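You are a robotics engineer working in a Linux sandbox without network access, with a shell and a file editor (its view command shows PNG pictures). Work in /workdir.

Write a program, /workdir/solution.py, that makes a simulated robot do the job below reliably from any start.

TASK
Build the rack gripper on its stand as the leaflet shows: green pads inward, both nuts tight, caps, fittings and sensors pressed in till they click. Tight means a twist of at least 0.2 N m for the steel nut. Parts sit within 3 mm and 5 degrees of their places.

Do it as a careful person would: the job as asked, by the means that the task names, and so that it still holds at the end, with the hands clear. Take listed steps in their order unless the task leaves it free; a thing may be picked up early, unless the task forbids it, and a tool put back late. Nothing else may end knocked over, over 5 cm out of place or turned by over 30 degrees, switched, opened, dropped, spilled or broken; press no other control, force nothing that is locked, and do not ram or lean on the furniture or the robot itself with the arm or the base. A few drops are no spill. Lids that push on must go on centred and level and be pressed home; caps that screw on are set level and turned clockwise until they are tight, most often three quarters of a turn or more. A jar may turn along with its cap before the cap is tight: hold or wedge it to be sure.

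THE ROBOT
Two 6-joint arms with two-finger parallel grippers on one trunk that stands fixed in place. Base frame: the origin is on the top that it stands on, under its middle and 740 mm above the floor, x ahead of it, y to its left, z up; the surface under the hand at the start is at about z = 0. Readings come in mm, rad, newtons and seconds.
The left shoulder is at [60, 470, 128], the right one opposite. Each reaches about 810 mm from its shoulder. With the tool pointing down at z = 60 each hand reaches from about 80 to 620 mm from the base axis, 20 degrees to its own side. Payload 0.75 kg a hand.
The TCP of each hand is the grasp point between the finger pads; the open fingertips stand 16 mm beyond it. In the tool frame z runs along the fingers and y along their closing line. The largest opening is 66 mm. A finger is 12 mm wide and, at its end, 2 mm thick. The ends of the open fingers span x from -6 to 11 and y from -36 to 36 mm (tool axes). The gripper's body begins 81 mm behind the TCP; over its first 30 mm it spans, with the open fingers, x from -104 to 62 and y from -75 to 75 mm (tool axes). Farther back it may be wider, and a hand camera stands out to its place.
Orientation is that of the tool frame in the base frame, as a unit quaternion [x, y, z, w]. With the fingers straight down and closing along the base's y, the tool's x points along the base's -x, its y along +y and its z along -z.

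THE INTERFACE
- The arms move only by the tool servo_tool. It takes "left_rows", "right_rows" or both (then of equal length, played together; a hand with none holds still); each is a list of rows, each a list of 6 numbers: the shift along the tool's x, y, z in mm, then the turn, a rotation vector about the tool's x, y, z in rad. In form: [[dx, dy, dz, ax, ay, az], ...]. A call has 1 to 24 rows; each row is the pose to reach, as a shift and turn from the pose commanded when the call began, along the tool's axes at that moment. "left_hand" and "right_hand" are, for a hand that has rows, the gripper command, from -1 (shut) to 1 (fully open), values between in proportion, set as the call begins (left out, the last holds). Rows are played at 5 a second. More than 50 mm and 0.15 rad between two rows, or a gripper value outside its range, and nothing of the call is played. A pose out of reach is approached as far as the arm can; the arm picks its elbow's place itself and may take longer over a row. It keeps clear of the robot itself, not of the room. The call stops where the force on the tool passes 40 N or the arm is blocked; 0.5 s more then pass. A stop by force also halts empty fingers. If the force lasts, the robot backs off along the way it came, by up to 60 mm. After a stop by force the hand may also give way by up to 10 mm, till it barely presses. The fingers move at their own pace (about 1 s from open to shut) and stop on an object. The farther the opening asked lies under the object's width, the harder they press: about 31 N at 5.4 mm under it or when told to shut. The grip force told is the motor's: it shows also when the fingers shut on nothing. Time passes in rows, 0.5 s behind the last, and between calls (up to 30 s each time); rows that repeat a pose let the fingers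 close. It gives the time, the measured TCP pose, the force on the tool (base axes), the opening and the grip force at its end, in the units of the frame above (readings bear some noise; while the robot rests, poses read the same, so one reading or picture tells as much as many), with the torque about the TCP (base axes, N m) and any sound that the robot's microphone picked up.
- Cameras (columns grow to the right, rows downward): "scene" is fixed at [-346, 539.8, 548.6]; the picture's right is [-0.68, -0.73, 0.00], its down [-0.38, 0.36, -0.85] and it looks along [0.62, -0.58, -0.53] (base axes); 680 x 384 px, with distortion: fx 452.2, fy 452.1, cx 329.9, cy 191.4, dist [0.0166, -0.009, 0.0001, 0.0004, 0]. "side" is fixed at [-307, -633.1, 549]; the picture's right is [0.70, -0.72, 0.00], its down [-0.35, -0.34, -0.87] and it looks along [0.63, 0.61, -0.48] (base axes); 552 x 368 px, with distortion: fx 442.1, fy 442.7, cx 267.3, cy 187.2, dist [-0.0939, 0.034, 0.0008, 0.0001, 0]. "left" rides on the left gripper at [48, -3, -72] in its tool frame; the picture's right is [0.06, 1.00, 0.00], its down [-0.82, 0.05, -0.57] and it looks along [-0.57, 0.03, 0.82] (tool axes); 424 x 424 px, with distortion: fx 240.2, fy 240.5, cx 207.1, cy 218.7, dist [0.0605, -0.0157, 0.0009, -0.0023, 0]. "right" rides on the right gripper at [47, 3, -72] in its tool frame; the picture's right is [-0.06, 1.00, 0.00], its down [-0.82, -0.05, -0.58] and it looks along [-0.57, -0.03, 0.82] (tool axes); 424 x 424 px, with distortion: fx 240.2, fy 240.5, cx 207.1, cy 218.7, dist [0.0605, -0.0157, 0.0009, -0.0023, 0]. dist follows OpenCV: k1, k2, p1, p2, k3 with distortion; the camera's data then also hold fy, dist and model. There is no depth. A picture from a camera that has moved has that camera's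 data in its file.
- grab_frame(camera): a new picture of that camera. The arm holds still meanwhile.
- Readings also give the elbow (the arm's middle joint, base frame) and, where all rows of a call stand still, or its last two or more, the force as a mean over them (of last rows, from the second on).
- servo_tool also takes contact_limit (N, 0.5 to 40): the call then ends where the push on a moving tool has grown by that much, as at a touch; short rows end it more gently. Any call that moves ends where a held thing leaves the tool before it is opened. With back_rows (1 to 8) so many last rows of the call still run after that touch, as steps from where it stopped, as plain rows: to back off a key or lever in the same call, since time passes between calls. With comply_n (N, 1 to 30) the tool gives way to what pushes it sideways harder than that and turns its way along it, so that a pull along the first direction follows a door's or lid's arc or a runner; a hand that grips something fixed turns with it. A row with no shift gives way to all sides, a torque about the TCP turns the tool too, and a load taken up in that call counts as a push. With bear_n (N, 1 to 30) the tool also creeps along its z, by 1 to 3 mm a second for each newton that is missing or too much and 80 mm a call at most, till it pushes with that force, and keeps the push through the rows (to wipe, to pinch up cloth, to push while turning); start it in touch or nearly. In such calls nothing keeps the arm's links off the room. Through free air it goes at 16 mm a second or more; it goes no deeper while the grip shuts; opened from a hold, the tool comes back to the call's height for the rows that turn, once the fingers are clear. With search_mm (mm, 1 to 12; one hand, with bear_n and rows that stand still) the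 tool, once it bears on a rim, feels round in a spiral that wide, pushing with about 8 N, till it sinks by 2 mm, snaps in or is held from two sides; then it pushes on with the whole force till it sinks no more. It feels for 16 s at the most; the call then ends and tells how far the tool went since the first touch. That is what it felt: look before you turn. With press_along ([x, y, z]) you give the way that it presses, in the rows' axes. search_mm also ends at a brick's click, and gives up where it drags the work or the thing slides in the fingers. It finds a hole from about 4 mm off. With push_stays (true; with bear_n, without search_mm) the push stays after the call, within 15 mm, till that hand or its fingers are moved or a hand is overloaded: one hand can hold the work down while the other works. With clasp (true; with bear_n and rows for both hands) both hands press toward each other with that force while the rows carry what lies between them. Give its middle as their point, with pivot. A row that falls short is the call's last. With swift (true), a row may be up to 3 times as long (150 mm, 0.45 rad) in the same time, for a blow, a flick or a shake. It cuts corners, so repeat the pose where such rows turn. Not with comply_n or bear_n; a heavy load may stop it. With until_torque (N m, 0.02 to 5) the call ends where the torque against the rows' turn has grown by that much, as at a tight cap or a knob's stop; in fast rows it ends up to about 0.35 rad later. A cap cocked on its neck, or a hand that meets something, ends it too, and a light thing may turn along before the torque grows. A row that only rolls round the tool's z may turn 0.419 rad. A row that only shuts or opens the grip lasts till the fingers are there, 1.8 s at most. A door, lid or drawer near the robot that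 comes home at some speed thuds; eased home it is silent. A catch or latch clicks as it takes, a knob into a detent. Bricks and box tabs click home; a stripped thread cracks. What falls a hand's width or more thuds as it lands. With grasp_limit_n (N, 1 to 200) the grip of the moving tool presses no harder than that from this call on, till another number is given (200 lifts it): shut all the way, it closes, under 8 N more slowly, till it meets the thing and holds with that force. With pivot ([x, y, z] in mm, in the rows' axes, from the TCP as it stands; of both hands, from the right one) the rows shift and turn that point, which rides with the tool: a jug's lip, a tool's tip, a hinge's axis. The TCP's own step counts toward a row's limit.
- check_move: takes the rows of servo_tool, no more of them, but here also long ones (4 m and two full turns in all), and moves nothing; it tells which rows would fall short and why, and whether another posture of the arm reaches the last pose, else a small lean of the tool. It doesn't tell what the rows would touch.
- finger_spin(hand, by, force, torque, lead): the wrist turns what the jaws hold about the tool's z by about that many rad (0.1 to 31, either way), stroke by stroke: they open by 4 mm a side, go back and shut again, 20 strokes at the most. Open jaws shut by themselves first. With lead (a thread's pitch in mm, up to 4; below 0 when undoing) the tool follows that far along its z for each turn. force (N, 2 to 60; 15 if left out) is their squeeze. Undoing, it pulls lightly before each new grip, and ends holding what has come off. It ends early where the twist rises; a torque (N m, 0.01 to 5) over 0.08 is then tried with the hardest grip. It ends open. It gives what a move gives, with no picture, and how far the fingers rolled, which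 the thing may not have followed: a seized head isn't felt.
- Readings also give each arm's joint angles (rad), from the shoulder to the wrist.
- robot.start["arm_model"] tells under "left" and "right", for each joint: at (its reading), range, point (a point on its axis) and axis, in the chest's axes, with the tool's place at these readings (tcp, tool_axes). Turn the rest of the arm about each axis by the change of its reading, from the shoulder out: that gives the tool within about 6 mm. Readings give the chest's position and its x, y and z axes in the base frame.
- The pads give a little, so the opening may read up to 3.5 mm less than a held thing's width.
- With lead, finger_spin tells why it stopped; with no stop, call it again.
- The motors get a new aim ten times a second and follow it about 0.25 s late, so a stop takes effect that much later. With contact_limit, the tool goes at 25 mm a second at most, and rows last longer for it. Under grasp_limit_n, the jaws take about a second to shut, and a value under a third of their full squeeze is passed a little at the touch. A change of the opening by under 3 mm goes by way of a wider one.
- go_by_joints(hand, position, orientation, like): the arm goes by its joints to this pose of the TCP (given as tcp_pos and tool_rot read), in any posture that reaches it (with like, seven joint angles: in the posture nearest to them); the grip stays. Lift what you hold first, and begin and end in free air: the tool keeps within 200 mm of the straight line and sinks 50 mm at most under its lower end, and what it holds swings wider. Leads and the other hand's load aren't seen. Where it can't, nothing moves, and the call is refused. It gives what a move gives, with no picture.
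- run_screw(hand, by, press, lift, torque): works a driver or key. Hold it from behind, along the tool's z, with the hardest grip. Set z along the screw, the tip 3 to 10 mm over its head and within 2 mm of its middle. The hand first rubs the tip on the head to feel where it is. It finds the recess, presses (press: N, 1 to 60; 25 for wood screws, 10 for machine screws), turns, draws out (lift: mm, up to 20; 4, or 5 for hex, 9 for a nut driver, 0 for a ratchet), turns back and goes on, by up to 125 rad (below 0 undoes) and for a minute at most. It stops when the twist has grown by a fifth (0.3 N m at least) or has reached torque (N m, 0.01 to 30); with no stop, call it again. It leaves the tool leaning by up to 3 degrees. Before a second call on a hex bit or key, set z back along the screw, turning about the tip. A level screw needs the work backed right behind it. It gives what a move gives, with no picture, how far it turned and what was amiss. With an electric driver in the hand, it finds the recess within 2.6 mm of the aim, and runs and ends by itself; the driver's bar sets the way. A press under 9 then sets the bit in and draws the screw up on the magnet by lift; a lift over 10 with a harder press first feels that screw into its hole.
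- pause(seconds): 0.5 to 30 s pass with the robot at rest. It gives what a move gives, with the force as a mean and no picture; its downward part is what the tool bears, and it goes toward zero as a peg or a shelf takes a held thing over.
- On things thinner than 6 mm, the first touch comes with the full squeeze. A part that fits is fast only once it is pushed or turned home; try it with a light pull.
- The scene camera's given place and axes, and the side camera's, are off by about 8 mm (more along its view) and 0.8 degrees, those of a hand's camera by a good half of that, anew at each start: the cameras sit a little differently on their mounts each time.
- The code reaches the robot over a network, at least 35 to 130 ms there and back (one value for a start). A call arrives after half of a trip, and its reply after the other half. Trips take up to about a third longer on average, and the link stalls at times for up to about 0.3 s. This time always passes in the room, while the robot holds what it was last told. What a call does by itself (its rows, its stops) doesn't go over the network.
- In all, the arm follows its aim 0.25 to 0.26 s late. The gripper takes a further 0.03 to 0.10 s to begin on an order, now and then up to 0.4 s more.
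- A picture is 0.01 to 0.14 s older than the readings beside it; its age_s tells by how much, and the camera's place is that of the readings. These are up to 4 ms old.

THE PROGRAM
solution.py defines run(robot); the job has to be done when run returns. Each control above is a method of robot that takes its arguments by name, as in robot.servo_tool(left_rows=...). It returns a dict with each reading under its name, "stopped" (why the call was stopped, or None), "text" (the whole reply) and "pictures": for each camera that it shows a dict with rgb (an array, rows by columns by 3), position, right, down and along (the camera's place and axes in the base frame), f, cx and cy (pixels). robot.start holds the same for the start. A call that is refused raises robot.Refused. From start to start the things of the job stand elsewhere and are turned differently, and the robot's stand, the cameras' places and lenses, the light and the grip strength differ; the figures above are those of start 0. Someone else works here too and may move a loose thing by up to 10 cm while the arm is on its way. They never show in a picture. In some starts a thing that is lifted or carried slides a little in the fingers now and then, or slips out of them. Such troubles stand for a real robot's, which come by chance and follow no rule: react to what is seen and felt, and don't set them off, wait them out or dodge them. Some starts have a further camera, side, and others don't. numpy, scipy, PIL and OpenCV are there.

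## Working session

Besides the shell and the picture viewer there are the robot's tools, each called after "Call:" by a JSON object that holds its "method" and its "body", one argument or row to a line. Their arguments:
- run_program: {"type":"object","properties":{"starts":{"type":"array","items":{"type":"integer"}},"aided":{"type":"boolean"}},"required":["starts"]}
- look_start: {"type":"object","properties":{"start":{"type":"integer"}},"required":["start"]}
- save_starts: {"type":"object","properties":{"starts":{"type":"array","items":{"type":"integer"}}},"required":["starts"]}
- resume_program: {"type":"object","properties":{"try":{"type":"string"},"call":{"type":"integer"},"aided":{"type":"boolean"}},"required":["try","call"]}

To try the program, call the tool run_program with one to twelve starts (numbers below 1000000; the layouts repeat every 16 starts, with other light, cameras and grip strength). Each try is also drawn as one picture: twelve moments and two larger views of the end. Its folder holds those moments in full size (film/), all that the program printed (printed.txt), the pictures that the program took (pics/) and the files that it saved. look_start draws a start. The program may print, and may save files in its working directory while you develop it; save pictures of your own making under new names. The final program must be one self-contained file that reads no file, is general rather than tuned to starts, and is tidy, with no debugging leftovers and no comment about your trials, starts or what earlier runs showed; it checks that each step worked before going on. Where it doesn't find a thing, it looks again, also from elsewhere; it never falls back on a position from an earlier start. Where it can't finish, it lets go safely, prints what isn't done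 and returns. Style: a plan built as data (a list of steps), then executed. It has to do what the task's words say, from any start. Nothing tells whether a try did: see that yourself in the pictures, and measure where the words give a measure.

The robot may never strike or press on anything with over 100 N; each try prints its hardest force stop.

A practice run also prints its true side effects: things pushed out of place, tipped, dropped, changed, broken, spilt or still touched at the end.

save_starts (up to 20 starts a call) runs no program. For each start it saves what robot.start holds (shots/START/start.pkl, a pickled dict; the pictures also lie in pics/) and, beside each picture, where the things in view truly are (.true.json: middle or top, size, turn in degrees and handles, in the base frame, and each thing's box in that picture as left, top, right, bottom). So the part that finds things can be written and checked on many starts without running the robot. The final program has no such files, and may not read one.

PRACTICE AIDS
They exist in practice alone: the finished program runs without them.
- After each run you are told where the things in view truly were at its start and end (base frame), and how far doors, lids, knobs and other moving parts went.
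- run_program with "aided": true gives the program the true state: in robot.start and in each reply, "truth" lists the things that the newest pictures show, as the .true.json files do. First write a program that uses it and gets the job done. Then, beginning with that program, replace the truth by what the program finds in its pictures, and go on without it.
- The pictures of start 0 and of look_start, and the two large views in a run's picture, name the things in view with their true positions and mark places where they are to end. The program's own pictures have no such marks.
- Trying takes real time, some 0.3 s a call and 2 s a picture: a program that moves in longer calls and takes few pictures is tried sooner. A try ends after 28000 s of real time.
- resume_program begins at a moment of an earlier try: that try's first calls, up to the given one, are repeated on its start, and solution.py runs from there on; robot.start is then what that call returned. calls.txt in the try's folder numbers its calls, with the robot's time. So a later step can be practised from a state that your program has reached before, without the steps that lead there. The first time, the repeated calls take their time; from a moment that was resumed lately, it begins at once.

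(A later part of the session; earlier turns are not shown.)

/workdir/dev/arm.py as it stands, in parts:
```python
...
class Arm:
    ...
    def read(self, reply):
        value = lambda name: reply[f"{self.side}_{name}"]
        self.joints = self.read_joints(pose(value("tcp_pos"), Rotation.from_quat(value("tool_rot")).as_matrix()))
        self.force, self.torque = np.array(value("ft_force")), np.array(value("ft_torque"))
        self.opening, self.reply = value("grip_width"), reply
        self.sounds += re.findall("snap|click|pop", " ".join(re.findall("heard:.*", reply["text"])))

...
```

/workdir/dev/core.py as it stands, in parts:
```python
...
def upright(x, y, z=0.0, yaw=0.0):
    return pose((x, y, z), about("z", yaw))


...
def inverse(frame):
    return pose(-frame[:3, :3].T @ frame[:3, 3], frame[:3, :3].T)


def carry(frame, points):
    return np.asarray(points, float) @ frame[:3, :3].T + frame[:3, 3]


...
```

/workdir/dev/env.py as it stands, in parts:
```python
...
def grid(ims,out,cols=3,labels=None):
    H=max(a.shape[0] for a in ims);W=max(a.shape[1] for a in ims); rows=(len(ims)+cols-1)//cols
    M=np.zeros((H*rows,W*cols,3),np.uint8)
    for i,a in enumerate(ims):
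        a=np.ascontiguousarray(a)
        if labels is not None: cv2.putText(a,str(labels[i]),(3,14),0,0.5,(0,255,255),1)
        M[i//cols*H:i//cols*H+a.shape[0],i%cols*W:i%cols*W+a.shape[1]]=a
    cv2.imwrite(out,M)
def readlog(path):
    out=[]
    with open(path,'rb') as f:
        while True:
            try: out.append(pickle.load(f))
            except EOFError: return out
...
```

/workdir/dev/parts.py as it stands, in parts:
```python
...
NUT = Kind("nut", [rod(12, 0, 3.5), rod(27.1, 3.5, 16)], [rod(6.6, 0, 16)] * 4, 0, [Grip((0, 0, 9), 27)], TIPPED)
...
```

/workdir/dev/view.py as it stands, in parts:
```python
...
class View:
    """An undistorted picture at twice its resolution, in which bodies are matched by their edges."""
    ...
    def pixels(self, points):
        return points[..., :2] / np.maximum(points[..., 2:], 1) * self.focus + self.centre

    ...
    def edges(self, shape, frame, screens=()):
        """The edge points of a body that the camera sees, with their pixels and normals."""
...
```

Call:
{"method": "run_program", "body": {
  "starts": [155,156,157,158,159,160,161,162,163,164,165,166],
  "aided": false
}}

```text
start 155: the program ran to its end; ended at 2466 s after 1463 calls; force stops 0; side effects: none; picture: runs/033_start155/film.png
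truly, at the start (base frame, mm): wrist plate middle [430.0, 230.0, 5.0], turned -133.0 degrees; gripper housing middle [200.0, 293.0, 9.0], turned -171.0 degrees; brass pinion middle [174.0, -52.0, 11.0], turned 23.0 degrees; gripper cover middle [419.0, 343.0, 4.0], turned 44.0 degrees; toothed jaw middle [492.0, -382.0, 21.0], turned -44.0 degrees; gripper finger middle [421.0, -15.0, 40.0], turned 21.0 degrees; toothed jaw middle [592.0, -264.0, 21.0], turned 158.0 degrees; gripper finger middle [431.0, 127.0, 40.0], turned 0.0 degrees; steel nut middle [207.0, -327.0, 8.0], turned 125.0 degrees; finger cap middle [201.0, 165.0, 8.0], turned 14.0 degrees; air fitting middle [430.0, -78.0, 14.0], turned -107.0 degrees; jaw sensor middle [408.0, -327.0, 20.0], turned 172.0 degrees; steel nut middle [214.0, 2.0, 8.0], turned -96.0 degrees; finger cap middle [285.0, -144.0, 8.0], turned -60.0 degrees; air fitting middle [118.0, -239.0, 14.0], turned -129.0 degrees; jaw sensor middle [271.0, -221.0, 20.0], turned -153.0 degrees
truly, at the end (base frame, mm): wrist plate middle [315.0, 40.0, 39.0], turned 90.0 degrees; gripper housing middle [315.0, 40.0, 53.0], turned -90.0 degrees; brass pinion middle [315.0, 40.0, 62.0], turned -72.0 degrees; gripper cover middle [315.0, 40.0, 66.0], turned 90.0 degrees; toothed jaw middle [315.0, 62.0, 72.0], turned 91.0 degrees; gripper finger middle [314.0, -27.0, 113.0], turned -89.0 degrees; toothed jaw middle [314.0, 18.0, 72.0], turned -90.0 degrees; gripper finger middle [314.0, 107.0, 113.0], turned 91.0 degrees; steel nut middle [315.0, 12.0, 78.0], turned 27.0 degrees; finger cap middle [314.0, 99.0, 92.0], turned -155.0 degrees; air fitting middle [272.0, 109.0, 62.0], turned 179.0 degrees; jaw sensor middle [356.0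, 110.0, 66.0], turned -166.0 degrees; steel nut middle [315.0, 68.0, 78.0], turned -32.0 degrees; finger cap middle [315.0, -19.0, 92.0], turned -69.0 degrees; air fitting middle [273.0, -31.0, 62.0], turned -131.0 degrees; jaw sensor middle [357.0, -30.0, 66.0], turned 11.0 degrees
start on its stud: right nut: the nut has slid too far in the fingers
plug in: left cap: the cap has slid too far in the fingers
The gripper is built.

start 156: the program ran to its end; ended at 2287 s after 1338 calls; force stops 0; side effects: none; picture: runs/033_start156/film.png
truly, at the start (base frame, mm): wrist plate middle [345.0, 173.0, 5.0], turned -81.0 degrees; gripper housing middle [152.0, 208.0, 9.0], turned 126.0 degrees; brass pinion middle [601.0, -342.0, 11.0], turned 166.0 degrees; gripper cover middle [446.0, 160.0, 4.0], turned 5.0 degrees; toothed jaw middle [210.0, -219.0, 21.0], turned 49.0 degrees; gripper finger middle [277.0, -341.0, 40.0], turned 91.0 degrees; toothed jaw middle [78.0, -286.0, 21.0], turned 47.0 degrees; gripper finger middle [483.0, -320.0, 40.0], turned -87.0 degrees; steel nut middle [307.0, -413.0, 8.0], turned 156.0 degrees; finger cap middle [310.0, -154.0, 8.0], turned 155.0 degrees; air fitting middle [353.0, -211.0, 14.0], turned 136.0 degrees; jaw sensor middle [278.0, -117.0, 20.0], turned 70.0 degrees; steel nut middle [512.0, -152.0, 8.0], turned 72.0 degrees; finger cap middle [248.0, -76.0, 8.0], turned -138.0 degrees; air fitting middle [456.0, 102.0, 14.0], turned 123.0 degrees; jaw sensor middle [481.0, -16.0, 20.0], turned -148.0 degrees
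truly, at the end (base frame, mm): wrist plate middle [365.0, -10.0, 39.0], turned -90.0 degrees; gripper housing middle [365.0, -10.0, 53.0], turned -91.0 degrees; brass pinion middle [366.0, -10.0, 62.0], turned -111.0 degrees; gripper cover middle [366.0, -10.0, 66.0], turned -90.0 degrees; toothed jaw middle [365.0, -33.0, 72.0], turned -91.0 degrees; gripper finger middle [365.0, -78.0, 113.0], turned -92.0 degrees; toothed jaw middle [365.0, 14.0, 72.0], turned 90.0 degrees; gripper finger middle [365.0, 59.0, 113.0], turned 90.0 degrees; steel nut middle [365.0, 18.0, 78.0], turned 135.0 degrees; finger cap middle [366.0, 50.0, 92.0], turned 124.0 degrees; air fitting middle [323.0, -80.0, 62.0], turned 136.0 degrees; jaw sensor middle [408.0, 60.0, 66.0], turned -24.0 degrees; steel nut middle [365.0, -38.0, 78.0], turned 179.0 degrees; finger cap middle [365.0, -69.0, 92.0], turned 131.0 degrees; air fitting middle [324.0, 60.0, 62.0], turned 64.0 degrees; jaw sensor middle [407.0, -80.0, 66.0], turned -44.0 degrees
The gripper is built.

start 157: the program ran to its end; ended at 2396 s after 1405 calls; force stops 0; side effects: none; picture: runs/033_start157/film.png
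truly, at the start (base frame, mm): wrist plate middle [353.0, 353.0, 5.0], turned 177.0 degrees; gripper housing middle [280.0, 212.0, 9.0], turned 144.0 degrees; brass pinion middle [302.0, -321.0, 11.0], turned -62.0 degrees; gripper cover middle [475.0, -30.0, 4.0], turned -82.0 degrees; toothed jaw middle [313.0, -464.0, 21.0], turned 156.0 degrees; gripper finger middle [488.0, -334.0, 40.0], turned -136.0 degrees; toothed jaw middle [286.0, -230.0, 21.0], turned 75.0 degrees; gripper finger middle [520.0, -262.0, 40.0], turned 151.0 degrees; steel nut middle [133.0, -308.0, 8.0], turned -53.0 degrees; finger cap middle [422.0, -311.0, 8.0], turned 22.0 degrees; air fitting middle [478.0, -17.0, 22.0], turned 103.0 degrees; jaw sensor middle [518.0, -440.0, 20.0], turned 161.0 degrees; steel nut middle [220.0, -304.0, 8.0], turned -78.0 degrees; finger cap middle [405.0, -432.0, 8.0], turned 106.0 degrees; air fitting middle [264.0, -108.0, 14.0], turned 112.0 degrees; jaw sensor middle [177.0, -150.0, 20.0], turned 17.0 degrees
truly, at the end (base frame, mm): wrist plate middle [365.0, -9.0, 39.0], turned -90.0 degrees; gripper housing middle [365.0, -9.0, 53.0], turned -90.0 degrees; brass pinion middle [366.0, -9.0, 62.0], turned 24.0 degrees; gripper cover middle [365.0, -10.0, 66.0], turned -91.0 degrees; toothed jaw middle [366.0, 15.0, 72.0], turned 90.0 degrees; gripper finger middle [366.0, -79.0, 113.0], turned -90.0 degrees; toothed jaw middle [366.0, -35.0, 72.0], turned -90.0 degrees; gripper finger middle [365.0, 59.0, 113.0], turned 90.0 degrees; steel nut middle [365.0, 18.0, 78.0], turned -167.0 degrees; finger cap middle [366.0, 51.0, 92.0], turned 35.0 degrees; air fitting middle [323.0, 60.0, 62.0], turned -153.0 degrees; jaw sensor middle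 [408.0, -79.0, 66.0], turned -33.0 degrees; steel nut middle [365.0, -38.0, 78.0], turned 166.0 degrees; finger cap middle [366.0, -71.0, 92.0], turned -52.0 degrees; air fitting middle [324.0, -80.0, 62.0], turned 68.0 degrees; jaw sensor middle [407.0, 61.0, 66.0], turned -43.0 degrees
plug in: right cap: the cap has slid too far in the fingers
plug in: right cap: the cap has slid too far in the fingers
The gripper is built.

start 158: the program ran to its end; ended at 2433 s after 1400 calls; force stops 0; side effects: none; picture: runs/033_start158/film.png
truly, at the start (base frame, mm): wrist plate middle [415.0, 220.0, 5.0], turned 23.0 degrees; gripper housing middle [156.0, 287.0, 9.0], turned 33.0 degrees; brass pinion middle [113.0, -58.0, 11.0], turned 169.0 degrees; gripper cover middle [365.0, 421.0, 4.0], turned 134.0 degrees; toothed jaw middle [256.0, -240.0, 21.0], turned -38.0 degrees; gripper finger middle [367.0, -297.0, 40.0], turned 48.0 degrees; toothed jaw middle [44.0, -120.0, 21.0], turned -81.0 degrees; gripper finger middle [430.0, -177.0, 40.0], turned 68.0 degrees; steel nut middle [46.0, -330.0, 8.0], turned -7.0 degrees; finger cap middle [402.0, -55.0, 8.0], turned 54.0 degrees; air fitting middle [273.0, -151.0, 14.0], turned -158.0 degrees; jaw sensor middle [483.0, -204.0, 20.0], turned 155.0 degrees; steel nut middle [444.0, -261.0, 8.0], turned -10.0 degrees; finger cap middle [527.0, -249.0, 8.0], turned -176.0 degrees; air fitting middle [338.0, -390.0, 14.0], turned -179.0 degrees; jaw sensor middle [408.0, -363.0, 20.0], turned 22.0 degrees
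truly, at the end (base frame, mm): wrist plate middle [314.0, 41.0, 39.0], turned -91.0 degrees; gripper housing middle [314.0, 40.0, 53.0], turned -92.0 degrees; brass pinion middle [314.0, 40.0, 62.0], turned 73.0 degrees; gripper cover middle [315.0, 40.0, 66.0], turned -91.0 degrees; toothed jaw middle [313.0, 16.0, 72.0], turned -92.0 degrees; gripper finger middle [312.0, -29.0, 113.0], turned -92.0 degrees; toothed jaw middle [315.0, 63.0, 72.0], turned 88.0 degrees; gripper finger middle [317.0, 107.0, 113.0], turned 88.0 degrees; steel nut middle [314.0, 12.0, 78.0], turned 141.0 degrees; finger cap middle [312.0, -20.0, 92.0], turned 143.0 degrees; air fitting middle [270.0, -29.0, 62.0], turned -162.0 degrees; jaw sensor middle [358.0, 109.0, 66.0], turned 98.0 degrees; steel nut middle [314.0, 68.0, 78.0], turned 175.0 degrees; finger cap middle [316.0, 99.0, 92.0], turned -104.0 degrees; air fitting middle [274.0, 111.0, 62.0], turned -179.0 degrees; jaw sensor middle [354.0, -31.0, 66.0], turned -69.0 degrees
The gripper is built.

start 159: the program ran to its end; ended at 2311 s after 1331 calls; force stops 0; side effects: none; picture: runs/033_start159/film.png
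truly, at the start (base frame, mm): wrist plate middle [123.0, 31.0, 5.0], turned 79.0 degrees; gripper housing middle [165.0, 300.0, 9.0], turned -171.0 degrees; brass pinion middle [174.0, -260.0, 11.0], turned -48.0 degrees; gripper cover middle [399.0, 156.0, 4.0], turned -161.0 degrees; toothed jaw middle [49.0, -125.0, 21.0], turned 76.0 degrees; gripper finger middle [617.0, -394.0, 40.0], turned 178.0 degrees; toothed jaw middle [340.0, -197.0, 21.0], turned -97.0 degrees; gripper finger middle [452.0, -340.0, 40.0], turned 29.0 degrees; steel nut middle [396.0, -406.0, 8.0], turned -2.0 degrees; finger cap middle [470.0, -103.0, 8.0], turned 66.0 degrees; air fitting middle [87.0, -334.0, 14.0], turned 139.0 degrees; jaw sensor middle [307.0, 149.0, 20.0], turned -155.0 degrees; steel nut middle [236.0, -176.0, 8.0], turned -86.0 degrees; finger cap middle [594.0, -352.0, 8.0], turned 109.0 degrees; air fitting middle [536.0, -301.0, 14.0], turned 2.0 degrees; jaw sensor middle [258.0, -334.0, 20.0], turned -16.0 degrees
truly, at the end (base frame, mm): wrist plate middle [364.0, -9.0, 39.0], turned -90.0 degrees; gripper housing middle [365.0, -9.0, 53.0], turned -90.0 degrees; brass pinion middle [364.0, -9.0, 62.0], turned 43.0 degrees; gripper cover middle [365.0, -10.0, 66.0], turned -90.0 degrees; toothed jaw middle [364.0, -34.0, 72.0], turned -90.0 degrees; gripper finger middle [364.0, -79.0, 113.0], turned -90.0 degrees; toothed jaw middle [364.0, 15.0, 72.0], turned 90.0 degrees; gripper finger middle [364.0, 60.0, 113.0], turned 90.0 degrees; steel nut middle [364.0, 18.0, 78.0], turned 49.0 degrees; finger cap middle [364.0, -70.0, 92.0], turned 67.0 degrees; air fitting middle [322.0, -79.0, 62.0], turned 51.0 degrees; jaw sensor middle [407.0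, 61.0, 66.0], turned 10.0 degrees; steel nut middle [364.0, -38.0, 78.0], turned -18.0 degrees; finger cap middle [364.0, 52.0, 92.0], turned -108.0 degrees; air fitting middle [323.0, 61.0, 62.0], turned 35.0 degrees; jaw sensor middle [406.0, -79.0, 66.0], turned 149.0 degrees
mount: right finger: the finger is not where it was
plug in: right cap: the cap has slid too far in the fingers
The gripper is built.

start 160: the program ran to its end; ended at 4134 s after 2401 calls; force stops 0; side effects: none; picture: runs/033_start160/film.png
truly, at the start (base frame, mm): wrist plate middle [326.0, 291.0, 5.0], turned 90.0 degrees; gripper housing middle [148.0, 258.0, 9.0], turned -8.0 degrees; brass pinion middle [415.0, 123.0, 11.0], turned 45.0 degrees; gripper cover middle [448.0, 316.0, 4.0], turned -9.0 degrees; toothed jaw middle [53.0, -212.0, 21.0], turned -155.0 degrees; gripper finger middle [414.0, -223.0, 40.0], turned 84.0 degrees; toothed jaw middle [527.0, -286.0, 21.0], turned 154.0 degrees; gripper finger middle [286.0, -163.0, 40.0], turned 125.0 degrees; steel nut middle [263.0, -384.0, 8.0], turned -147.0 degrees; finger cap middle [443.0, 17.0, 8.0], turned -137.0 degrees; air fitting middle [118.0, 107.0, 14.0], turned 63.0 degrees; jaw sensor middle [136.0, -38.0, 20.0], turned 119.0 degrees; steel nut middle [182.0, -135.0, 8.0], turned -54.0 degrees; finger cap middle [127.0, -114.0, 8.0], turned -100.0 degrees; air fitting middle [310.0, -267.0, 14.0], turned -112.0 degrees; jaw sensor middle [398.0, -329.0, 20.0], turned -81.0 degrees
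truly, at the end (base frame, mm): wrist plate middle [315.0, 40.0, 39.0], turned -90.0 degrees; gripper housing middle [314.0, 40.0, 53.0], turned -90.0 degrees; brass pinion middle [315.0, 40.0, 62.0], turned -45.0 degrees; gripper cover middle [315.0, 40.0, 66.0], turned -90.0 degrees; toothed jaw middle [315.0, 16.0, 72.0], turned -90.0 degrees; gripper finger middle [414.0, -223.0, 40.0], turned 84.0 degrees; toothed jaw middle [314.0, 65.0, 72.0], turned 90.0 degrees; gripper finger middle [286.0, -163.0, 40.0], turned 125.0 degrees; steel nut middle [296.0, -493.0, 14.0], turned 48.0 degrees; finger cap middle [443.0, 17.0, 8.0], turned -137.0 degrees; air fitting middle [118.0, 107.0, 14.0], turned 63.0 degrees; jaw sensor middle [136.0, -38.0, 20.0], turned 119.0 degrees; steel nut middle [315.0, 68.0, 78.0], turned -164.0 degrees; finger cap middle [127.0, -114.0, 8.0], turned -100.0 degrees; air fitting middle [310.0, -267.0, 14.0], turned -112.0 degrees; jaw sensor middle [398.0, -329.0, 20.0], turned -81.0 degrees
start on its stud: right nut: the nut slipped out of the hand
start on its stud: right nut: no nut was found
start on its stud: right nut: no nut was found
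start on its stud: right nut: no nut was found
start on its stud: right nut: no nut was found
start on its stud: right nut: no nut was found
start on its stud: right nut: no nut was found
start on its stud: right nut: no nut was found
start on its stud: right nut: out of time
start on its stud: right nut: out of time
While withdrawing: out of time
While withdrawing: out of time
Not done: start on its stud: right nut, tighten: right nut, mount: left finger, mount: rig

start 161: the program ran to its end; ended at 2083 s after 1285 calls; force stops 0; side effects: none; picture: runs/033_start161/film.png
truly, at the start (base frame, mm): wrist plate middle [302.0, 368.0, 5.0], turned -97.0 degrees; gripper housing middle [140.0, 273.0, 9.0], turned 130.0 degrees; brass pinion middle [539.0, -247.0, 11.0], turned 172.0 degrees; gripper cover middle [388.0, 223.0, 4.0], turned -45.0 degrees; toothed jaw middle [176.0, 41.0, 21.0], turned -73.0 degrees; gripper finger middle [445.0, -158.0, 40.0], turned 89.0 degrees; toothed jaw middle [231.0, -183.0, 21.0], turned -104.0 degrees; gripper finger middle [105.0, -277.0, 40.0], turned -139.0 degrees; steel nut middle [98.0, -40.0, 8.0], turned 60.0 degrees; finger cap middle [458.0, 0.0, 8.0], turned 82.0 degrees; air fitting middle [387.0, -281.0, 14.0], turned 0.0 degrees; jaw sensor middle [415.0, -94.0, 20.0], turned 58.0 degrees; steel nut middle [437.0, -427.0, 8.0], turned 15.0 degrees; finger cap middle [428.0, -284.0, 8.0], turned -140.0 degrees; air fitting middle [430.0, 54.0, 14.0], turned 41.0 degrees; jaw sensor middle [303.0, -414.0, 20.0], turned -31.0 degrees
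truly, at the end (base frame, mm): wrist plate middle [315.0, 40.0, 39.0], turned 90.0 degrees; gripper housing middle [315.0, 40.0, 53.0], turned -91.0 degrees; brass pinion middle [315.0, 39.0, 62.0], turned 119.0 degrees; gripper cover middle [315.0, 40.0, 66.0], turned -91.0 degrees; toothed jaw middle [315.0, 62.0, 72.0], turned 89.0 degrees; gripper finger middle [315.0, 108.0, 113.0], turned 90.0 degrees; toothed jaw middle [315.0, 17.0, 72.0], turned -92.0 degrees; gripper finger middle [313.0, -28.0, 113.0], turned -92.0 degrees; steel nut middle [315.0, 68.0, 78.0], turned 5.0 degrees; finger cap middle [316.0, 99.0, 92.0], turned -112.0 degrees; air fitting middle [272.0, -29.0, 62.0], turned 75.0 degrees; jaw sensor middle [358.0, 109.0, 66.0], turned -2.0 degrees; steel nut middle [315.0, 12.0, 78.0], turned -89.0 degrees; finger cap middle [314.0, -19.0, 92.0], turned -55.0 degrees; air fitting middle [274.0, 111.0, 62.0], turned 42.0 degrees; jaw sensor middle [356.0, -31.0, 66.0], turned 165.0 degrees
The gripper is built.

start 162: the program ran to its end; ended at 2548 s after 1475 calls; force stops 0; side effects: none; picture: runs/033_start162/film.png
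truly, at the start (base frame, mm): wrist plate middle [474.0, 345.0, 5.0], turned -64.0 degrees; gripper housing middle [339.0, 365.0, 9.0], turned -94.0 degrees; brass pinion middle [294.0, -299.0, 11.0], turned 29.0 degrees; gripper cover middle [147.0, 150.0, 4.0], turned 168.0 degrees; toothed jaw middle [198.0, -138.0, 21.0], turned 82.0 degrees; gripper finger middle [421.0, -94.0, 40.0], turned 146.0 degrees; toothed jaw middle [280.0, -170.0, 21.0], turned -74.0 degrees; gripper finger middle [504.0, -366.0, 40.0], turned 45.0 degrees; steel nut middle [347.0, -429.0, 8.0], turned -141.0 degrees; finger cap middle [71.0, -173.0, 8.0], turned 54.0 degrees; air fitting middle [426.0, -146.0, 14.0], turned 148.0 degrees; jaw sensor middle [344.0, -305.0, 20.0], turned 145.0 degrees; steel nut middle [619.0, -238.0, 8.0], turned 83.0 degrees; finger cap middle [214.0, -402.0, 8.0], turned 59.0 degrees; air fitting middle [483.0, -258.0, 14.0], turned -172.0 degrees; jaw sensor middle [384.0, -357.0, 20.0], turned -100.0 degrees
truly, at the end (base frame, mm): wrist plate middle [315.0, 40.0, 39.0], turned -90.0 degrees; gripper housing middle [315.0, 41.0, 53.0], turned -90.0 degrees; brass pinion middle [315.0, 41.0, 62.0], turned 105.0 degrees; gripper cover middle [315.0, 40.0, 66.0], turned -90.0 degrees; toothed jaw middle [315.0, 65.0, 72.0], turned 90.0 degrees; gripper finger middle [316.0, -27.0, 113.0], turned -88.0 degrees; toothed jaw middle [316.0, 18.0, 72.0], turned -90.0 degrees; gripper finger middle [314.0, 110.0, 113.0], turned 92.0 degrees; steel nut middle [315.0, 68.0, 78.0], turned 107.0 degrees; finger cap middle [315.0, 101.0, 92.0], turned -124.0 degrees; air fitting middle [273.0, 111.0, 62.0], turned 178.0 degrees; jaw sensor middle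 [357.0, -29.0, 66.0], turned -20.0 degrees; steel nut middle [315.0, 12.0, 78.0], turned 74.0 degrees; finger cap middle [316.0, -19.0, 92.0], turned 158.0 degrees; jaw sensor middle [357.0, 111.0, 66.0], turned -107.0 degrees; rotor bucket middle [310.0, 530.0, 43.0], turned -90.0 degrees
The gripper is built.

start 163: the simulator could not run this start; take another

start 164: the simulator could not run this start; take another

start 165: the program ran to its end; ended at 3991 s after 2401 calls; force stops 0; side effects: none; picture: runs/033_start165/film.png
truly, at the start (base frame, mm): wrist plate middle [438.0, 96.0, 5.0], turned -94.0 degrees; gripper housing middle [259.0, 330.0, 9.0], turned -78.0 degrees; brass pinion middle [165.0, -51.0, 11.0], turned -13.0 degrees; gripper cover middle [420.0, 228.0, 4.0], turned -134.0 degrees; toothed jaw middle [111.0, -76.0, 21.0], turned 90.0 degrees; gripper finger middle [542.0, -176.0, 40.0], turned -73.0 degrees; toothed jaw middle [488.0, -334.0, 21.0], turned 147.0 degrees; gripper finger middle [377.0, -386.0, 40.0], turned 94.0 degrees; steel nut middle [146.0, -288.0, 8.0], turned 109.0 degrees; finger cap middle [234.0, -111.0, 8.0], turned 95.0 degrees; air fitting middle [290.0, -120.0, 14.0], turned -34.0 degrees; jaw sensor middle [411.0, -240.0, 20.0], turned -11.0 degrees; steel nut middle [620.0, -187.0, 8.0], turned -159.0 degrees; finger cap middle [256.0, -315.0, 8.0], turned -123.0 degrees; air fitting middle [181.0, 43.0, 14.0], turned -50.0 degrees; jaw sensor middle [306.0, -255.0, 20.0], turned -12.0 degrees
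truly, at the end (base frame, mm): wrist plate middle [315.0, 39.0, 39.0], turned 90.0 degrees; gripper housing middle [315.0, 40.0, 53.0], turned -89.0 degrees; brass pinion middle [315.0, 40.0, 62.0], turned -105.0 degrees; gripper cover middle [315.0, 40.0, 66.0], turned -89.0 degrees; toothed jaw middle [315.0, 64.0, 72.0], turned 91.0 degrees; gripper finger middle [542.0, -176.0, 40.0], turned -73.0 degrees; toothed jaw middle [315.0, 17.0, 72.0], turned -89.0 degrees; gripper finger middle [377.0, -386.0, 40.0], turned 94.0 degrees; steel nut middle [90.0, -372.0, 14.0], turned 176.0 degrees; finger cap middle [234.0, -111.0, 8.0], turned 95.0 degrees; air fitting middle [290.0, -120.0, 14.0], turned -34.0 degrees; jaw sensor middle [411.0, -240.0, 20.0], turned -11.0 degrees; steel nut middle [315.0, 68.0, 78.0], turned 120.0 degrees; finger cap middle [256.0, -315.0, 8.0], turned -123.0 degrees; air fitting middle [181.0, 43.0, 14.0], turned -50.0 degrees; jaw sensor middle [306.0, -255.0, 20.0], turned -12.0 degrees
start on its stud: left nut: the nut slipped out of the hand
start on its stud: right nut: no nut was found
start on its stud: right nut: no nut was found
start on its stud: right nut: no nut was found
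start on its stud: right nut: no nut was found
start on its stud: right nut: no nut was found
start on its stud: right nut: no nut was found
start on its stud: right nut: no way was found to carry the nut
start on its stud: right nut: no way was found to carry the nut
start on its stud: right nut: out of time
start on its stud: right nut: out of time
While withdrawing: out of time
While withdrawing: out of time
Not done: start on its stud: right nut, tighten: right nut, mount: left finger, mount: rig

start 166: the program ran to its end; ended at 2358 s after 1447 calls; force stops 0; side effects: none; picture: runs/033_start166/film.png
truly, at the start (base frame, mm): wrist plate middle [374.0, 110.0, 5.0], turned 91.0 degrees; gripper housing middle [37.0, 307.0, 9.0], turned 98.0 degrees; brass pinion middle [166.0, 9.0, 11.0], turned 96.0 degrees; gripper cover middle [289.0, 365.0, 4.0], turned -80.0 degrees; toothed jaw middle [336.0, -311.0, 21.0], turned 90.0 degrees; gripper finger middle [234.0, -267.0, 40.0], turned 86.0 degrees; toothed jaw middle [231.0, -146.0, 21.0], turned -99.0 degrees; gripper finger middle [229.0, -387.0, 40.0], turned 89.0 degrees; steel nut middle [134.0, -343.0, 8.0], turned 87.0 degrees; finger cap middle [368.0, -53.0, 8.0], turned -115.0 degrees; air fitting middle [363.0, 22.0, 14.0], turned -160.0 degrees; jaw sensor middle [453.0, -253.0, 20.0], turned 19.0 degrees; steel nut middle [123.0, -229.0, 8.0], turned 98.0 degrees; finger cap middle [406.0, -195.0, 8.0], turned 123.0 degrees; air fitting middle [67.0, 39.0, 14.0], turned -126.0 degrees; jaw sensor middle [568.0, -257.0, 20.0], turned 83.0 degrees
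truly, at the end (base frame, mm): wrist plate middle [265.0, 40.0, 39.0], turned -90.0 degrees; gripper housing middle [264.0, 40.0, 53.0], turned -90.0 degrees; brass pinion middle [264.0, 40.0, 62.0], turned 13.0 degrees; gripper cover middle [265.0, 39.0, 66.0], turned 90.0 degrees; toothed jaw middle [265.0, 63.0, 72.0], turned 90.0 degrees; gripper finger middle [264.0, 108.0, 113.0], turned 90.0 degrees; toothed jaw middle [264.0, 17.0, 72.0], turned -90.0 degrees; gripper finger middle [264.0, -28.0, 113.0], turned -90.0 degrees; steel nut middle [265.0, 12.0, 78.0], turned 85.0 degrees; finger cap middle [264.0, 100.0, 92.0], turned -147.0 degrees; air fitting middle [223.0, 110.0, 62.0], turned 158.0 degrees; jaw sensor middle [306.0, -30.0, 66.0], turned -147.0 degrees; steel nut middle [265.0, 68.0, 78.0], turned -17.0 degrees; finger cap middle [264.0, -19.0, 92.0], turned 47.0 degrees; air fitting middle [222.0, -30.0, 62.0], turned 64.0 degrees; jaw sensor middle [307.0, 110.0, 66.0], turned 126.0 degrees
mount: housing: the housing is not where it was
The gripper is built.
```

```bash
cd /workdir; for s in 160 165; do grep -E "^#####|^TROUBLE|^way|^again|^identified|HEARD|checkpoint trouble" runs/033_start$s/say.txt | sed -n '/stud: left nut/,$p' | cut -c1-170 | head -64; echo; done
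```

```text
##### start on its stud: left nut
way False right 6.545380456764851 lean 0.0 yaw 0.0 [ 180. -132.    0.] [150.  40.   0.] []
way True left 2.5458263237631775 lean 8.537736462515939e-07 yaw -89.82768571802283 [150.12  40.42  -0.05] [313.42  71.26  69.98] []
##### tighten: left nut
##### start on its stud: right nut
way True right 4.266310359487549 lean 0.0 yaw -74.83191423675835 [ 260. -382.    0.] [313.5   15.26  70.09] []
      HEARD 701 servo_tool ['heard: thud']
TROUBLE the nut slipped out of the hand
== checkpoint trouble call 701 time 1117.2
##### start on its stud: right nut
again nut 0.62 [ 510.   -174.     13.54] 90.0 90.0
again nut 0.49 [ 346.   -106.     13.54] 90.0 -5.9999999999999964
again nut 0.46 [ 346.   -214.     13.54] 90.0 -5.9999999999999964
again nut 0.44 [ 240. -114.    8.] 180.0 0.0
##### start on its stud: right nut
again nut 0.92 [ 298.   -494.     13.54] 90.0 138.0
again nut 0.5 [ 347.99 -178.      8.  ] 0.0 0.0
again nut 0.46 [-106. -396.    8.] 180.0 0.0
again nut 0.44 [ 544. -172.    8.] 180.0 0.0
TROUBLE no nut was found
== checkpoint trouble call 1004 time 1677.2
##### start on its stud: right nut
##### start on its stud: right nut
again nut 0.9 [ 298.   -494.     13.54] 90.0 -23.999999999999993
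again nut 0.69 [ 514.   -178.     13.54] 90.0 84.0
again nut 0.66 [ 350.   -218.     13.54] 90.0 -174.00000000000003
again nut 0.15 [358.62 -16.97  21.78] 0.04787958926976133 90.1604792903641
TROUBLE no nut was found
== checkpoint trouble call 1220 time 2126.8
##### start on its stud: right nut
##### start on its stud: right nut
again nut 0.59 [ 350.   -178.     13.54] 90.0 -174.00000000000003
again nut 0.15 [268.6  -17.35  21.81] 0.07094698960327496 90.17813938185931
again nut 0.15 [313.58 -17.27  69.83] 0.07094698960327496 90.17813938185931
again nut 0.15 [358.23 102.93  21.98] 0.07094698960327496 90.17813938185931
TROUBLE no nut was found
== checkpoint trouble call 1437 time 2530.9
##### start on its stud: right nut
##### start on its stud: right nut
again nut 0.15 [268.15 102.64  21.96] 0.07998843600548883 90.18442294144236
again nut 0.15 [313.13 102.72  69.97] 0.07998843600548883 90.18442294144236
again nut 0.46 [-108. -396.    8.] 180.0 0.0
again nut 0.42 [ 552. -172.    8.] 180.0 0.0
TROUBLE no nut was found
== checkpoint trouble call 1655 time 2902.7
##### start on its stud: right nut
##### start on its stud: right nut
again nut 0.89 [ 298.   -494.     13.54] 90.0 -23.999999999999993
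again nut 0.66 [ 514.   -178.     13.54] 90.0 84.0
again nut 0.66 [ 350.   -218.     13.54] 90.0 -174.00000000000003
again nut 0.58 [ 350.   -178.     13.54] 90.0 -174.00000000000003
TROUBLE no nut was found
== checkpoint trouble call 1871 time 3268.6
##### start on its stud: right nut
##### start on its stud: right nut
again nut 0.42 [-112.  -40.    8.] 180.0 0.0
again nut 0.42 [-112.  -40.    8.] 180.0 0.0
again nut 0.15 [358.57 -17.07  21.8 ] 0.1000763895721893 90.19930085068097
again nut 0.15 [268.57 -17.38  21.76] 0.1000763895721893 90.19930085068097
TROUBLE no nut was found
== checkpoint trouble call 2119 time 3662.5
##### start on its stud: right nut
##### start on its stud: right nut
again nut 0.15 [313.52 -17.32  69.77] 0.10616607932119196 90.22210125025704

##### start on its stud: left nut
way False right 6.569898951190662 lean 0.0 yaw 0.0 [ 138. -286.    0.] [170. -40.   0.] []
      HEARD 544 servo_tool ['heard: thud']
TROUBLE the nut slipped out of the hand
== checkpoint trouble call 544 time 816.4
##### start on its stud: left nut
again nut 0.73 [ 338.   -110.     13.54] 90.0 -5.9999999999999964
again nut 0.72 [ 334.   -214.     13.54] 90.0 0.0
again nut 0.69 [ 338.   -150.     13.54] 90.0 -12.00000000000003
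again nut 0.55 [ 337.99 -182.      8.  ] 0.0 0.0
##### start on its stud: left nut
way False right 14.999888372282186 lean 29.999999999999993 yaw 75.0 [ 616. -190.    0.] [170. -40.   0.] []
way True left 2.568857024178147 lean 8.537736462515939e-07 yaw -90.47603176177893 [170.12 -39.57  -0.02] [312.92  67.88  69.81] []
##### tighten: left nut
##### start on its stud: right nut
again nut 0.61 [502.   294.    13.54] 90.0 -5.9999999999999964
again nut 0.59 [502.   258.    13.54] 90.0 78.0
again nut 0.44 [-116. -396.    8.] 180.0 0.0
again nut 0.4 [ 650. -114.    8.] 180.0 0.0
TROUBLE no nut was found
== checkpoint trouble call 1028 time 1631.6
##### start on its stud: right nut
##### start on its stud: right nut
again nut 0.41 [-114.  -36.    8.] 180.0 0.0
again nut 0.71 [ 346.   -222.     13.54] 90.0 -174.00000000000003
again nut 0.61 [502.   294.    13.54] 90.0 -5.9999999999999964
again nut 0.59 [502.   258.    13.54] 90.0 78.0
TROUBLE no nut was found
== checkpoint trouble call 1244 time 2042.0
##### start on its stud: right nut
##### start on its stud: right nut
again nut 0.57 [ 346.   -150.     13.54] 90.0 -174.00000000000003
again nut 0.15 [357.16 -20.36  21.74] 0.04164982374947175 89.43088805042626
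again nut 0.15 [267.16 -19.46  21.72] 0.04164982374947175 89.43088805042626
again nut 0.15 [312.15 -19.94  69.73] 0.04164982374947175 89.43088805042626
TROUBLE no nut was found
== checkpoint trouble call 1456 time 2426.3
##### start on its stud: right nut
##### start on its stud: right nut
again nut 0.52 [ 346.   -110.     13.54] 90.0 -174.00000000000003
again nut 0.15 [358.17  99.76  21.81] 0.04543353781920166 89.41299070260037
again nut 0.15 [268.17 100.69  21.8 ] 0.04543353781920166 89.41299070260037
again nut 0.15 [313.17 100.19  69.81] 0.04543353781920166 89.41299070260037
TROUBLE no nut was found
== checkpoint trouble call 1671 time 2780.7
##### start on its stud: right nut
##### start on its stud: right nut
again nut 0.43 [-116. -396.    8.] 180.0 0.0
again nut 0.4 [ 650. -112.    8.] 180.0 0.0
again nut 0.62 [502.   294.    13.54] 90.0 -5.9999999999999964
again nut 0.6 [502.   258.    13.54] 90.0 78.0
TROUBLE no nut was found
== checkpoint trouble call 1885 time 3106.4
##### start on its stud: right nut
##### start on its stud: right nut
again nut 0.55 [ 346.   -150.     13.54] 90.0 -174.00000000000003
again nut 0.52 [ 346.   -110.     13.54] 90.0 -174.00000000000003
again nut 0.15 [357.01 -20.19  21.64] 0.05167270279995016 89.38607100100539
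again nut 0.15 [267.01 -19.23  21.62] 0.05167270279995016 89.38607100100539
TROUBLE no nut was found
== checkpoint trouble call 2095 time 3439.6
##### start on its stud: right nut
##### start on its stud: right nut
again nut 0.5 [ 341.99 -220.      8.  ] 0.0 0.0
```

View /workdir/runs/033_start162/film.png

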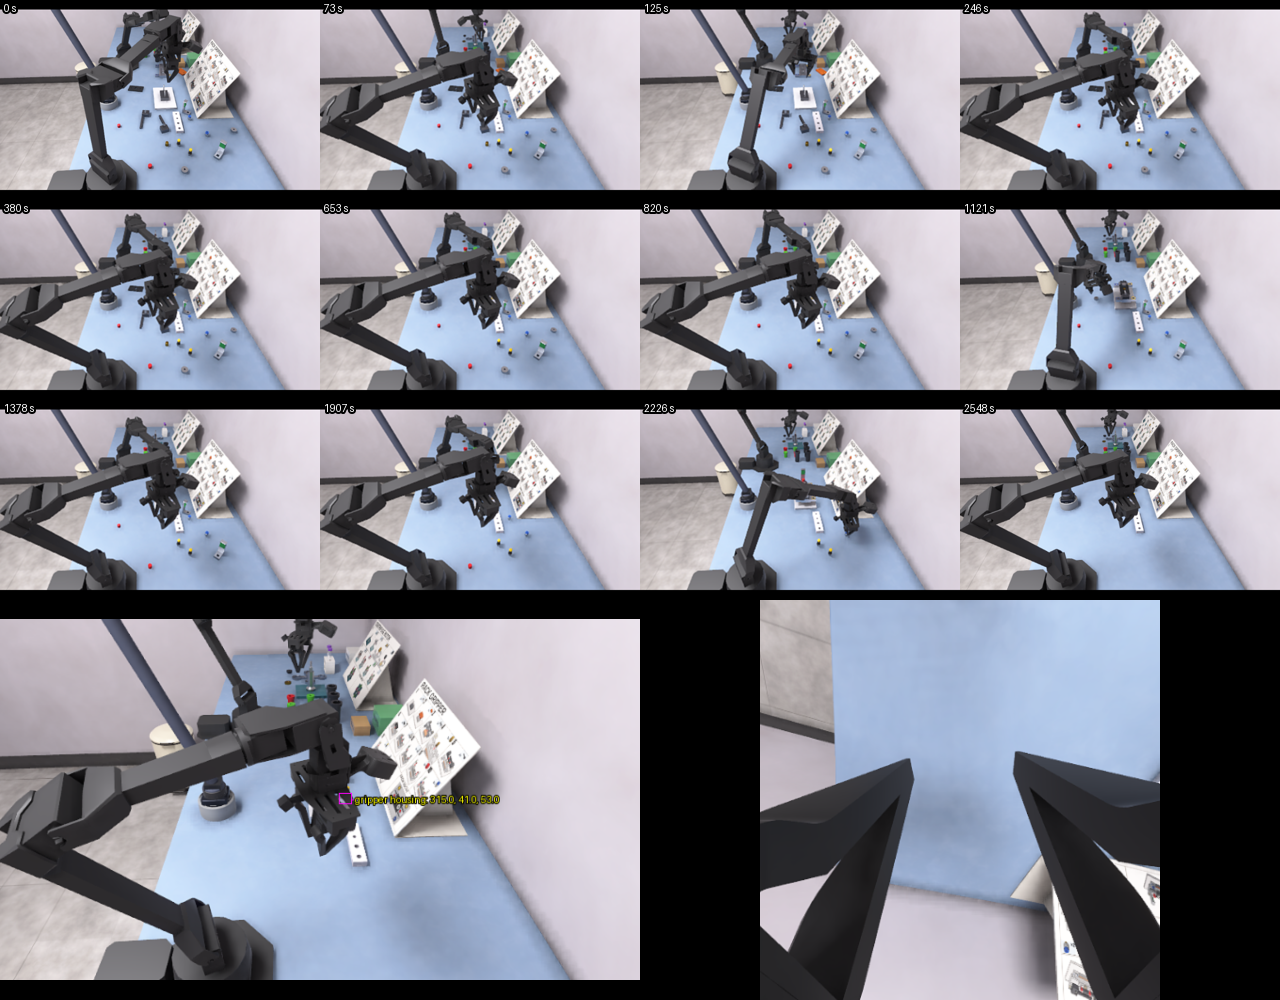

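```bash
cd /workdir; grep -B8 -A1 "HEARD 701" runs/033_start160/say.txt | cut -c1-220; grep -B8 -A1 "HEARD 544" runs/033_start165/say.txt | cut -c1-220; awk '/again nut 0.92/{f=1} f{print} /again nut 0.5 /{if(f)exit}' runs/033_start160/say.txt | grep -v " see " | cut -c1-230 | head -40; ls runs/033_start162/pics | tail -4; cat dev/sv.py | head -30
```

```text
pick miss [0.25 0.3  0.17]
   695 see nut 0.45 n192 [-0.4 -0.2  1.5] [ 0.  -0.2  0. ]
 696 r rows 6 open 0  pad [ 260.5 -383.     6.8] lag [-3  1 -1 -3  3 -6] F [2.9 2.1 5.3] w 25.9 
 697 r rows 7   pad [ 262.3 -381.2   40.3] lag [ 1 20 10 -3  1 -2] F [ 1.3 -0.3 -7.9] w 25.9 
   699 see nut held 0.39 n135 [ 0.5 -0.1  0.2] [ 0.1 -0.9 -0. ]
   699 see nut held 0.39 n135 [ 0.5 -0.1  0.2] [ 0.1 -0.9 -0. ]
   699 see nut held wide 0.39 n134 [ 0.5 -0.   0.2] [ 0.2 -1.  -0. ]
   699 see nut held wide 0.39 n135 [ 1.1 -0.1 -0.2] [ 0.  -2.4 -0. ]
      HEARD 701 servo_tool ['heard: thud']
TROUBLE the nut slipped out of the hand
pick miss [0.32 0.39 0.27]
   538 see nut 0.51 n192 [-0.2 -0.1  0.7] [ 0.  0. -0.]
 539 r rows 6 open 0  pad [ 137.8 -286.2    7.8] lag [ 1 -3 -2 -2  7  3] F [ 0.4 -1.2  5.6] w 25.4 
 540 r rows 7   pad [ 138.6 -283.6   40.7] lag [ 4 18 14 -4 -6  9] F [ 1.2  0.2 -8.5] w 25.4 
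   542 see nut held 0.48 n133 [ 0.3 -0.1 -0.2] [ 0.  -0.5 -0. ]
   542 see nut held 0.48 n133 [ 0.3 -0.1 -0.2] [ 0.  -0.5 -0. ]
   542 see nut held wide 0.47 n133 [ 0.6 -0.1 -0.5] [ 0.  -0.8 -0. ]
   542 see nut held wide 0.49 n131 [-1.9 -0.   1.8] [ 0.1  2.4 -0. ]
      HEARD 544 servo_tool ['heard: thud']
TROUBLE the nut slipped out of the hand
again nut 0.92 [ 298.   -494.     13.54] 90.0 138.0
 942 r rows 40 open 66  pad [ 304.3 -447.   100.3] lag [-2  3 -6  3  4 -1] F [2.2 0.  5.5] w 65.5 
 947 r rows 11 open 66  pad [ 267.5 -457.5   99.3] lag [ 2 -6  1  3  4 -2] F [-0.4 -0.3  5.8] w 65.5 
 952 r rows 17 open 66  pad [ 335.  -463.9  101. ] lag [ 0  1 -3  2  4 -4] F [0.5 2.2 4.3] w 65.5 
   trial False [ 302.64 -483.87   14.06] 90 168 [(0.3, 177), (0.22, 197), (0.15, 177)]
   trial True [ 301.46 -488.34   14.01] 93 166 [(0.2, 118), (0.22, 197), (0.13, 176)]
   trial False [ 296.08 -491.24   12.83] 90 138 [(0.34, 206), (0.47, 196), (0.24, 141)]
   trial True [ 296.14 -491.25   13.  ] 93 138 [(0.32, 193), (0.47, 196), (0.25, 142)]
   trial False [ 296.03 -491.2    12.91] 90 137 [(0.34, 206), (0.47, 196), (0.24, 141)]
   trial True [ 296.13 -491.26   13.  ] 92 138 [(0.32, 194), (0.47, 196), (0.25, 143)]
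   trial False [ 298.74 -499.83    7.2 ] 180 8 [(0.19, 183), (0.18, 182), (0.22, 182)]
   trial True [ 297.07 -492.09   12.54] 163 -95 [(0.14, 181), (0.31, 180), (0.21, 183)]
   trial False [ 299.92 -493.01    7.36] 0 0 [(0.21, 195), (0.18, 196), (0.27, 196)]
   trial True [ 299.34 -493.31    7.13] 4 0 [(0.2, 196), (0.22, 196), (0.29, 195)]
   trial False [ 296.15 -491.34   12.64] 90 138 [(0.34, 206), (0.47, 196), (0.23, 141)]
   trial True [ 296.25 -491.39   12.75] 92 138 [(0.32, 194), (0.47, 196), (0.25, 142)]
   trial False [ 296.05 -491.21   12.88] 90 138 [(0.34, 206), (0.47, 196), (0.24, 141)]
   trial True [ 296.13 -491.24   13.04] 93 138 [(0.32, 193), (0.47, 196), (0.25, 142)]
   trial False [ 296.03 -491.21   12.9 ] 90 137 [(0.34, 206), (0.47, 196), (0.24, 141)]
   trial True [ 296.11 -491.24   13.03] 92 138 [(0.32, 194), (0.47, 196), (0.25, 143)]
   trial False [ 296.06 -491.19   12.89] 90 138 [(0.34, 206), (0.47, 196), (0.24, 141)]
   trial True [ 296.11 -491.18   13.1 ] 92 138 [(0.32, 193), (0.47, 197), (0.24, 141)]
   trial False [ 299.95 -492.97    7.41] 0 0 [(0.21, 196), (0.19, 196), (0.27, 196)]
   trial True [ 299.18 -493.42    6.88] 5 0 [(0.21, 195), (0.24, 196), (0.29, 195)]
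   trial False [ 300.72 -494.6     8.07] 180 -23 [(0.19, 183), (0.22, 181), (0.22, 183)]
   trial True [ 296.99 -492.     12.64] 163 -95 [(0.17, 181), (0.32, 180), (0.21, 183)]
   trial False [ 296.06 -491.26   12.81] 90 137 [(0.34, 206), (0.47, 196), (0.24, 141)]
   trial True [ 296.09 -491.24   13.04] 92 138 [(0.32, 194), (0.47, 196), (0.25, 142)]
   trial False [ 297.58 -487.85   10.94] 91 -46 [(0.28, 175), (0.31, 184), (0.28, 178)]
   trial True [ 296.49 -488.72    9.41] 94 -45 [(0.28, 177), (0.31, 183), (0.42, 177)]
   trial False [ 299.18 -486.21   10.99] 91 -47 [(0.27, 176), (0.3, 184), (0.28, 178)]
   trial True [ 296.4  -488.8     9.25] 94 -45 [(0.28, 177), (0.31, 183), (0.42, 177)]
   trial False [ 299.85 -493.05    7.25] 0 0 [(0.18, 196), (0.18, 196), (0.27, 196)]
   trial True [ 292.31 -490.04   -4.17] 16 0 [(0.18, 196), (0.35, 196), (0.27, 196)]
   trial False [ 298.91 -498.76    8.17] 180 -169 [(0.18, 181), (0.22, 182), (0.22, 182)]
   trial True [ 296.86 -491.83   12.9 ] 163 -96 [(0.16, 182), (0.32, 180), (0.14, 183)]
again nut 0.5 [ 347.99 -178.      8.  ] 0.0 0.0
990_left.json
990_left.png
994_left.json
994_left.png
# sv.py run n1 n2 ... : pictures with matches; options: -z zoom crop around the finger tips, -r raw
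exec(open('/workdir/dev/env.py').read())
args=[a for a in sys.argv[1:] if not a.startswith('-')]; opts=[a for a in sys.argv[1:] if a.startswith('-')]
run=glob.glob('/workdir/runs/'+args[0]+'*')[0]; L=readlog(run+'/log.pkl'); ims=[]; labs=[]
pics=[e for e in L if e['tag']=='pic']
want=[pics[-int(a[1:])]['n'] if a[0]=='l' else int(a) for a in args[1:]]
for n in want:
    p=[e for e in pics if e['n']==n][0]; v=View(p['pic']); sc=4 if '-z' in opts else 2 if len(want)<=2 else 1.25
    a=cv2.resize(np.clip(v.rgb,0,255).astype(np.uint8)[:,:,::-1],None,fx=sc,fy=sc,interpolation=cv2.INTER_CUBIC)
    if '-g' in opts: a=(255*(a/255.)**0.6).astype(np.uint8)
    if '-r' not in opts:
        for k,m in enumerate(e for e in L if e['tag']=='match' and e['n']==n):
            for u in m['pixels']: cv2.circle(a,tuple(np.round((u+0.5)*sc-0.5).astype(int)),1 if sc>=2 else 0,[(0,255,0),(255,0,255),(0,255,255),(0,0,255),(255,255,0)][k%5],-1)
    if '-z' in opts: a=a[90*4:240*4,132*4:282*4]
    ims.append(np.ascontiguousarray(a[::-1,::-1])); labs.append(n)
grid(ims,'/workdir/v/o.png',2 if len(ims) in (2,4) else min(3,len(ims)),labs)
```

```bash
cd /workdir; cat > dev/t21.py <<'EOF'
exec(open('/workdir/dev/env.py').read())
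L=readlog('/workdir/runs/033_start160/log.pkl'); ims=[]
for n in (944,949,954):
    p=[e for e in L if e['tag']=='pic' and e['n']==n][0]; v=View(p['pic'])
    m=max((e for e in L if e['tag']=='match' and e['n']==954 and e['kind']=='nut'),key=lambda e:e['score'])
    cam=p['tool']@p['mount']; uv=v.pixels(carry(inverse(cam),[296,-491.5,13.])).astype(int)
    a=np.clip(v.rgb,0,255).astype(np.uint8)[uv[1]-40:uv[1]+40,uv[0]-40:uv[0]+40,::-1]; a=cv2.resize(a,None,fx=5,fy=5,interpolation=cv2.INTER_CUBIC)
    b=a.copy(); fr=upright(296.1,-491.2,0,138)@NUT.rests[1]; _,px,_=v.edges(NUT.shape,inverse(cam)@fr)
    for u in px: cv2.circle(b,tuple(np.round((u-uv+40+0.5)*5-0.5).astype(int)),1,(0,255,0),-1)
    ims+=[np.vstack([a[::-1,::-1],b[::-1,::-1]])]
L2=readlog('/workdir/runs/033_start162/log.pkl'); p=[e for e in L2 if e['tag']=='pic']
ims.append(np.vstack([cv2.resize(e['pic']['rgb'][::-1,::-1,::-1].copy(),(400,400)) for e in (p[-1],p[-12])]))
grid(ims,'/workdir/v/o.png',4)
EOF
python3 dev/t21.py; grep -E "^#####|HEARD|CHECK" runs/033_start162/say.txt | tail -18 | cut -c1-120
```

```text
##### centre: left jaw
##### centre: right jaw
##### plug in: left fitting
      HEARD 1269 servo_tool ['heard: snap']
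   CHECK 0.55 180 [1.29 0.5  2.31 0.87 0.14 0.  ]
##### press home: left fitting
##### plug in: right fitting
      HEARD 1319 servo_tool ['heard: snap']
   CHECK 0.56 178 [1.73 0.31 2.54 0.68 1.27 0.  ]
##### press home: right fitting
##### plug in: left sensor
      HEARD 1413 servo_tool ['heard: snap']
   CHECK 0.59 196 [0.81 0.16 1.22 0.34 0.4  0.  ]
##### press home: left sensor
##### plug in: right sensor
      HEARD 1467 servo_tool ['heard: snap']
   CHECK 0.49 194 [0.32 0.21 2.11 0.31 1.04 0.  ]
##### press home: right sensor
```

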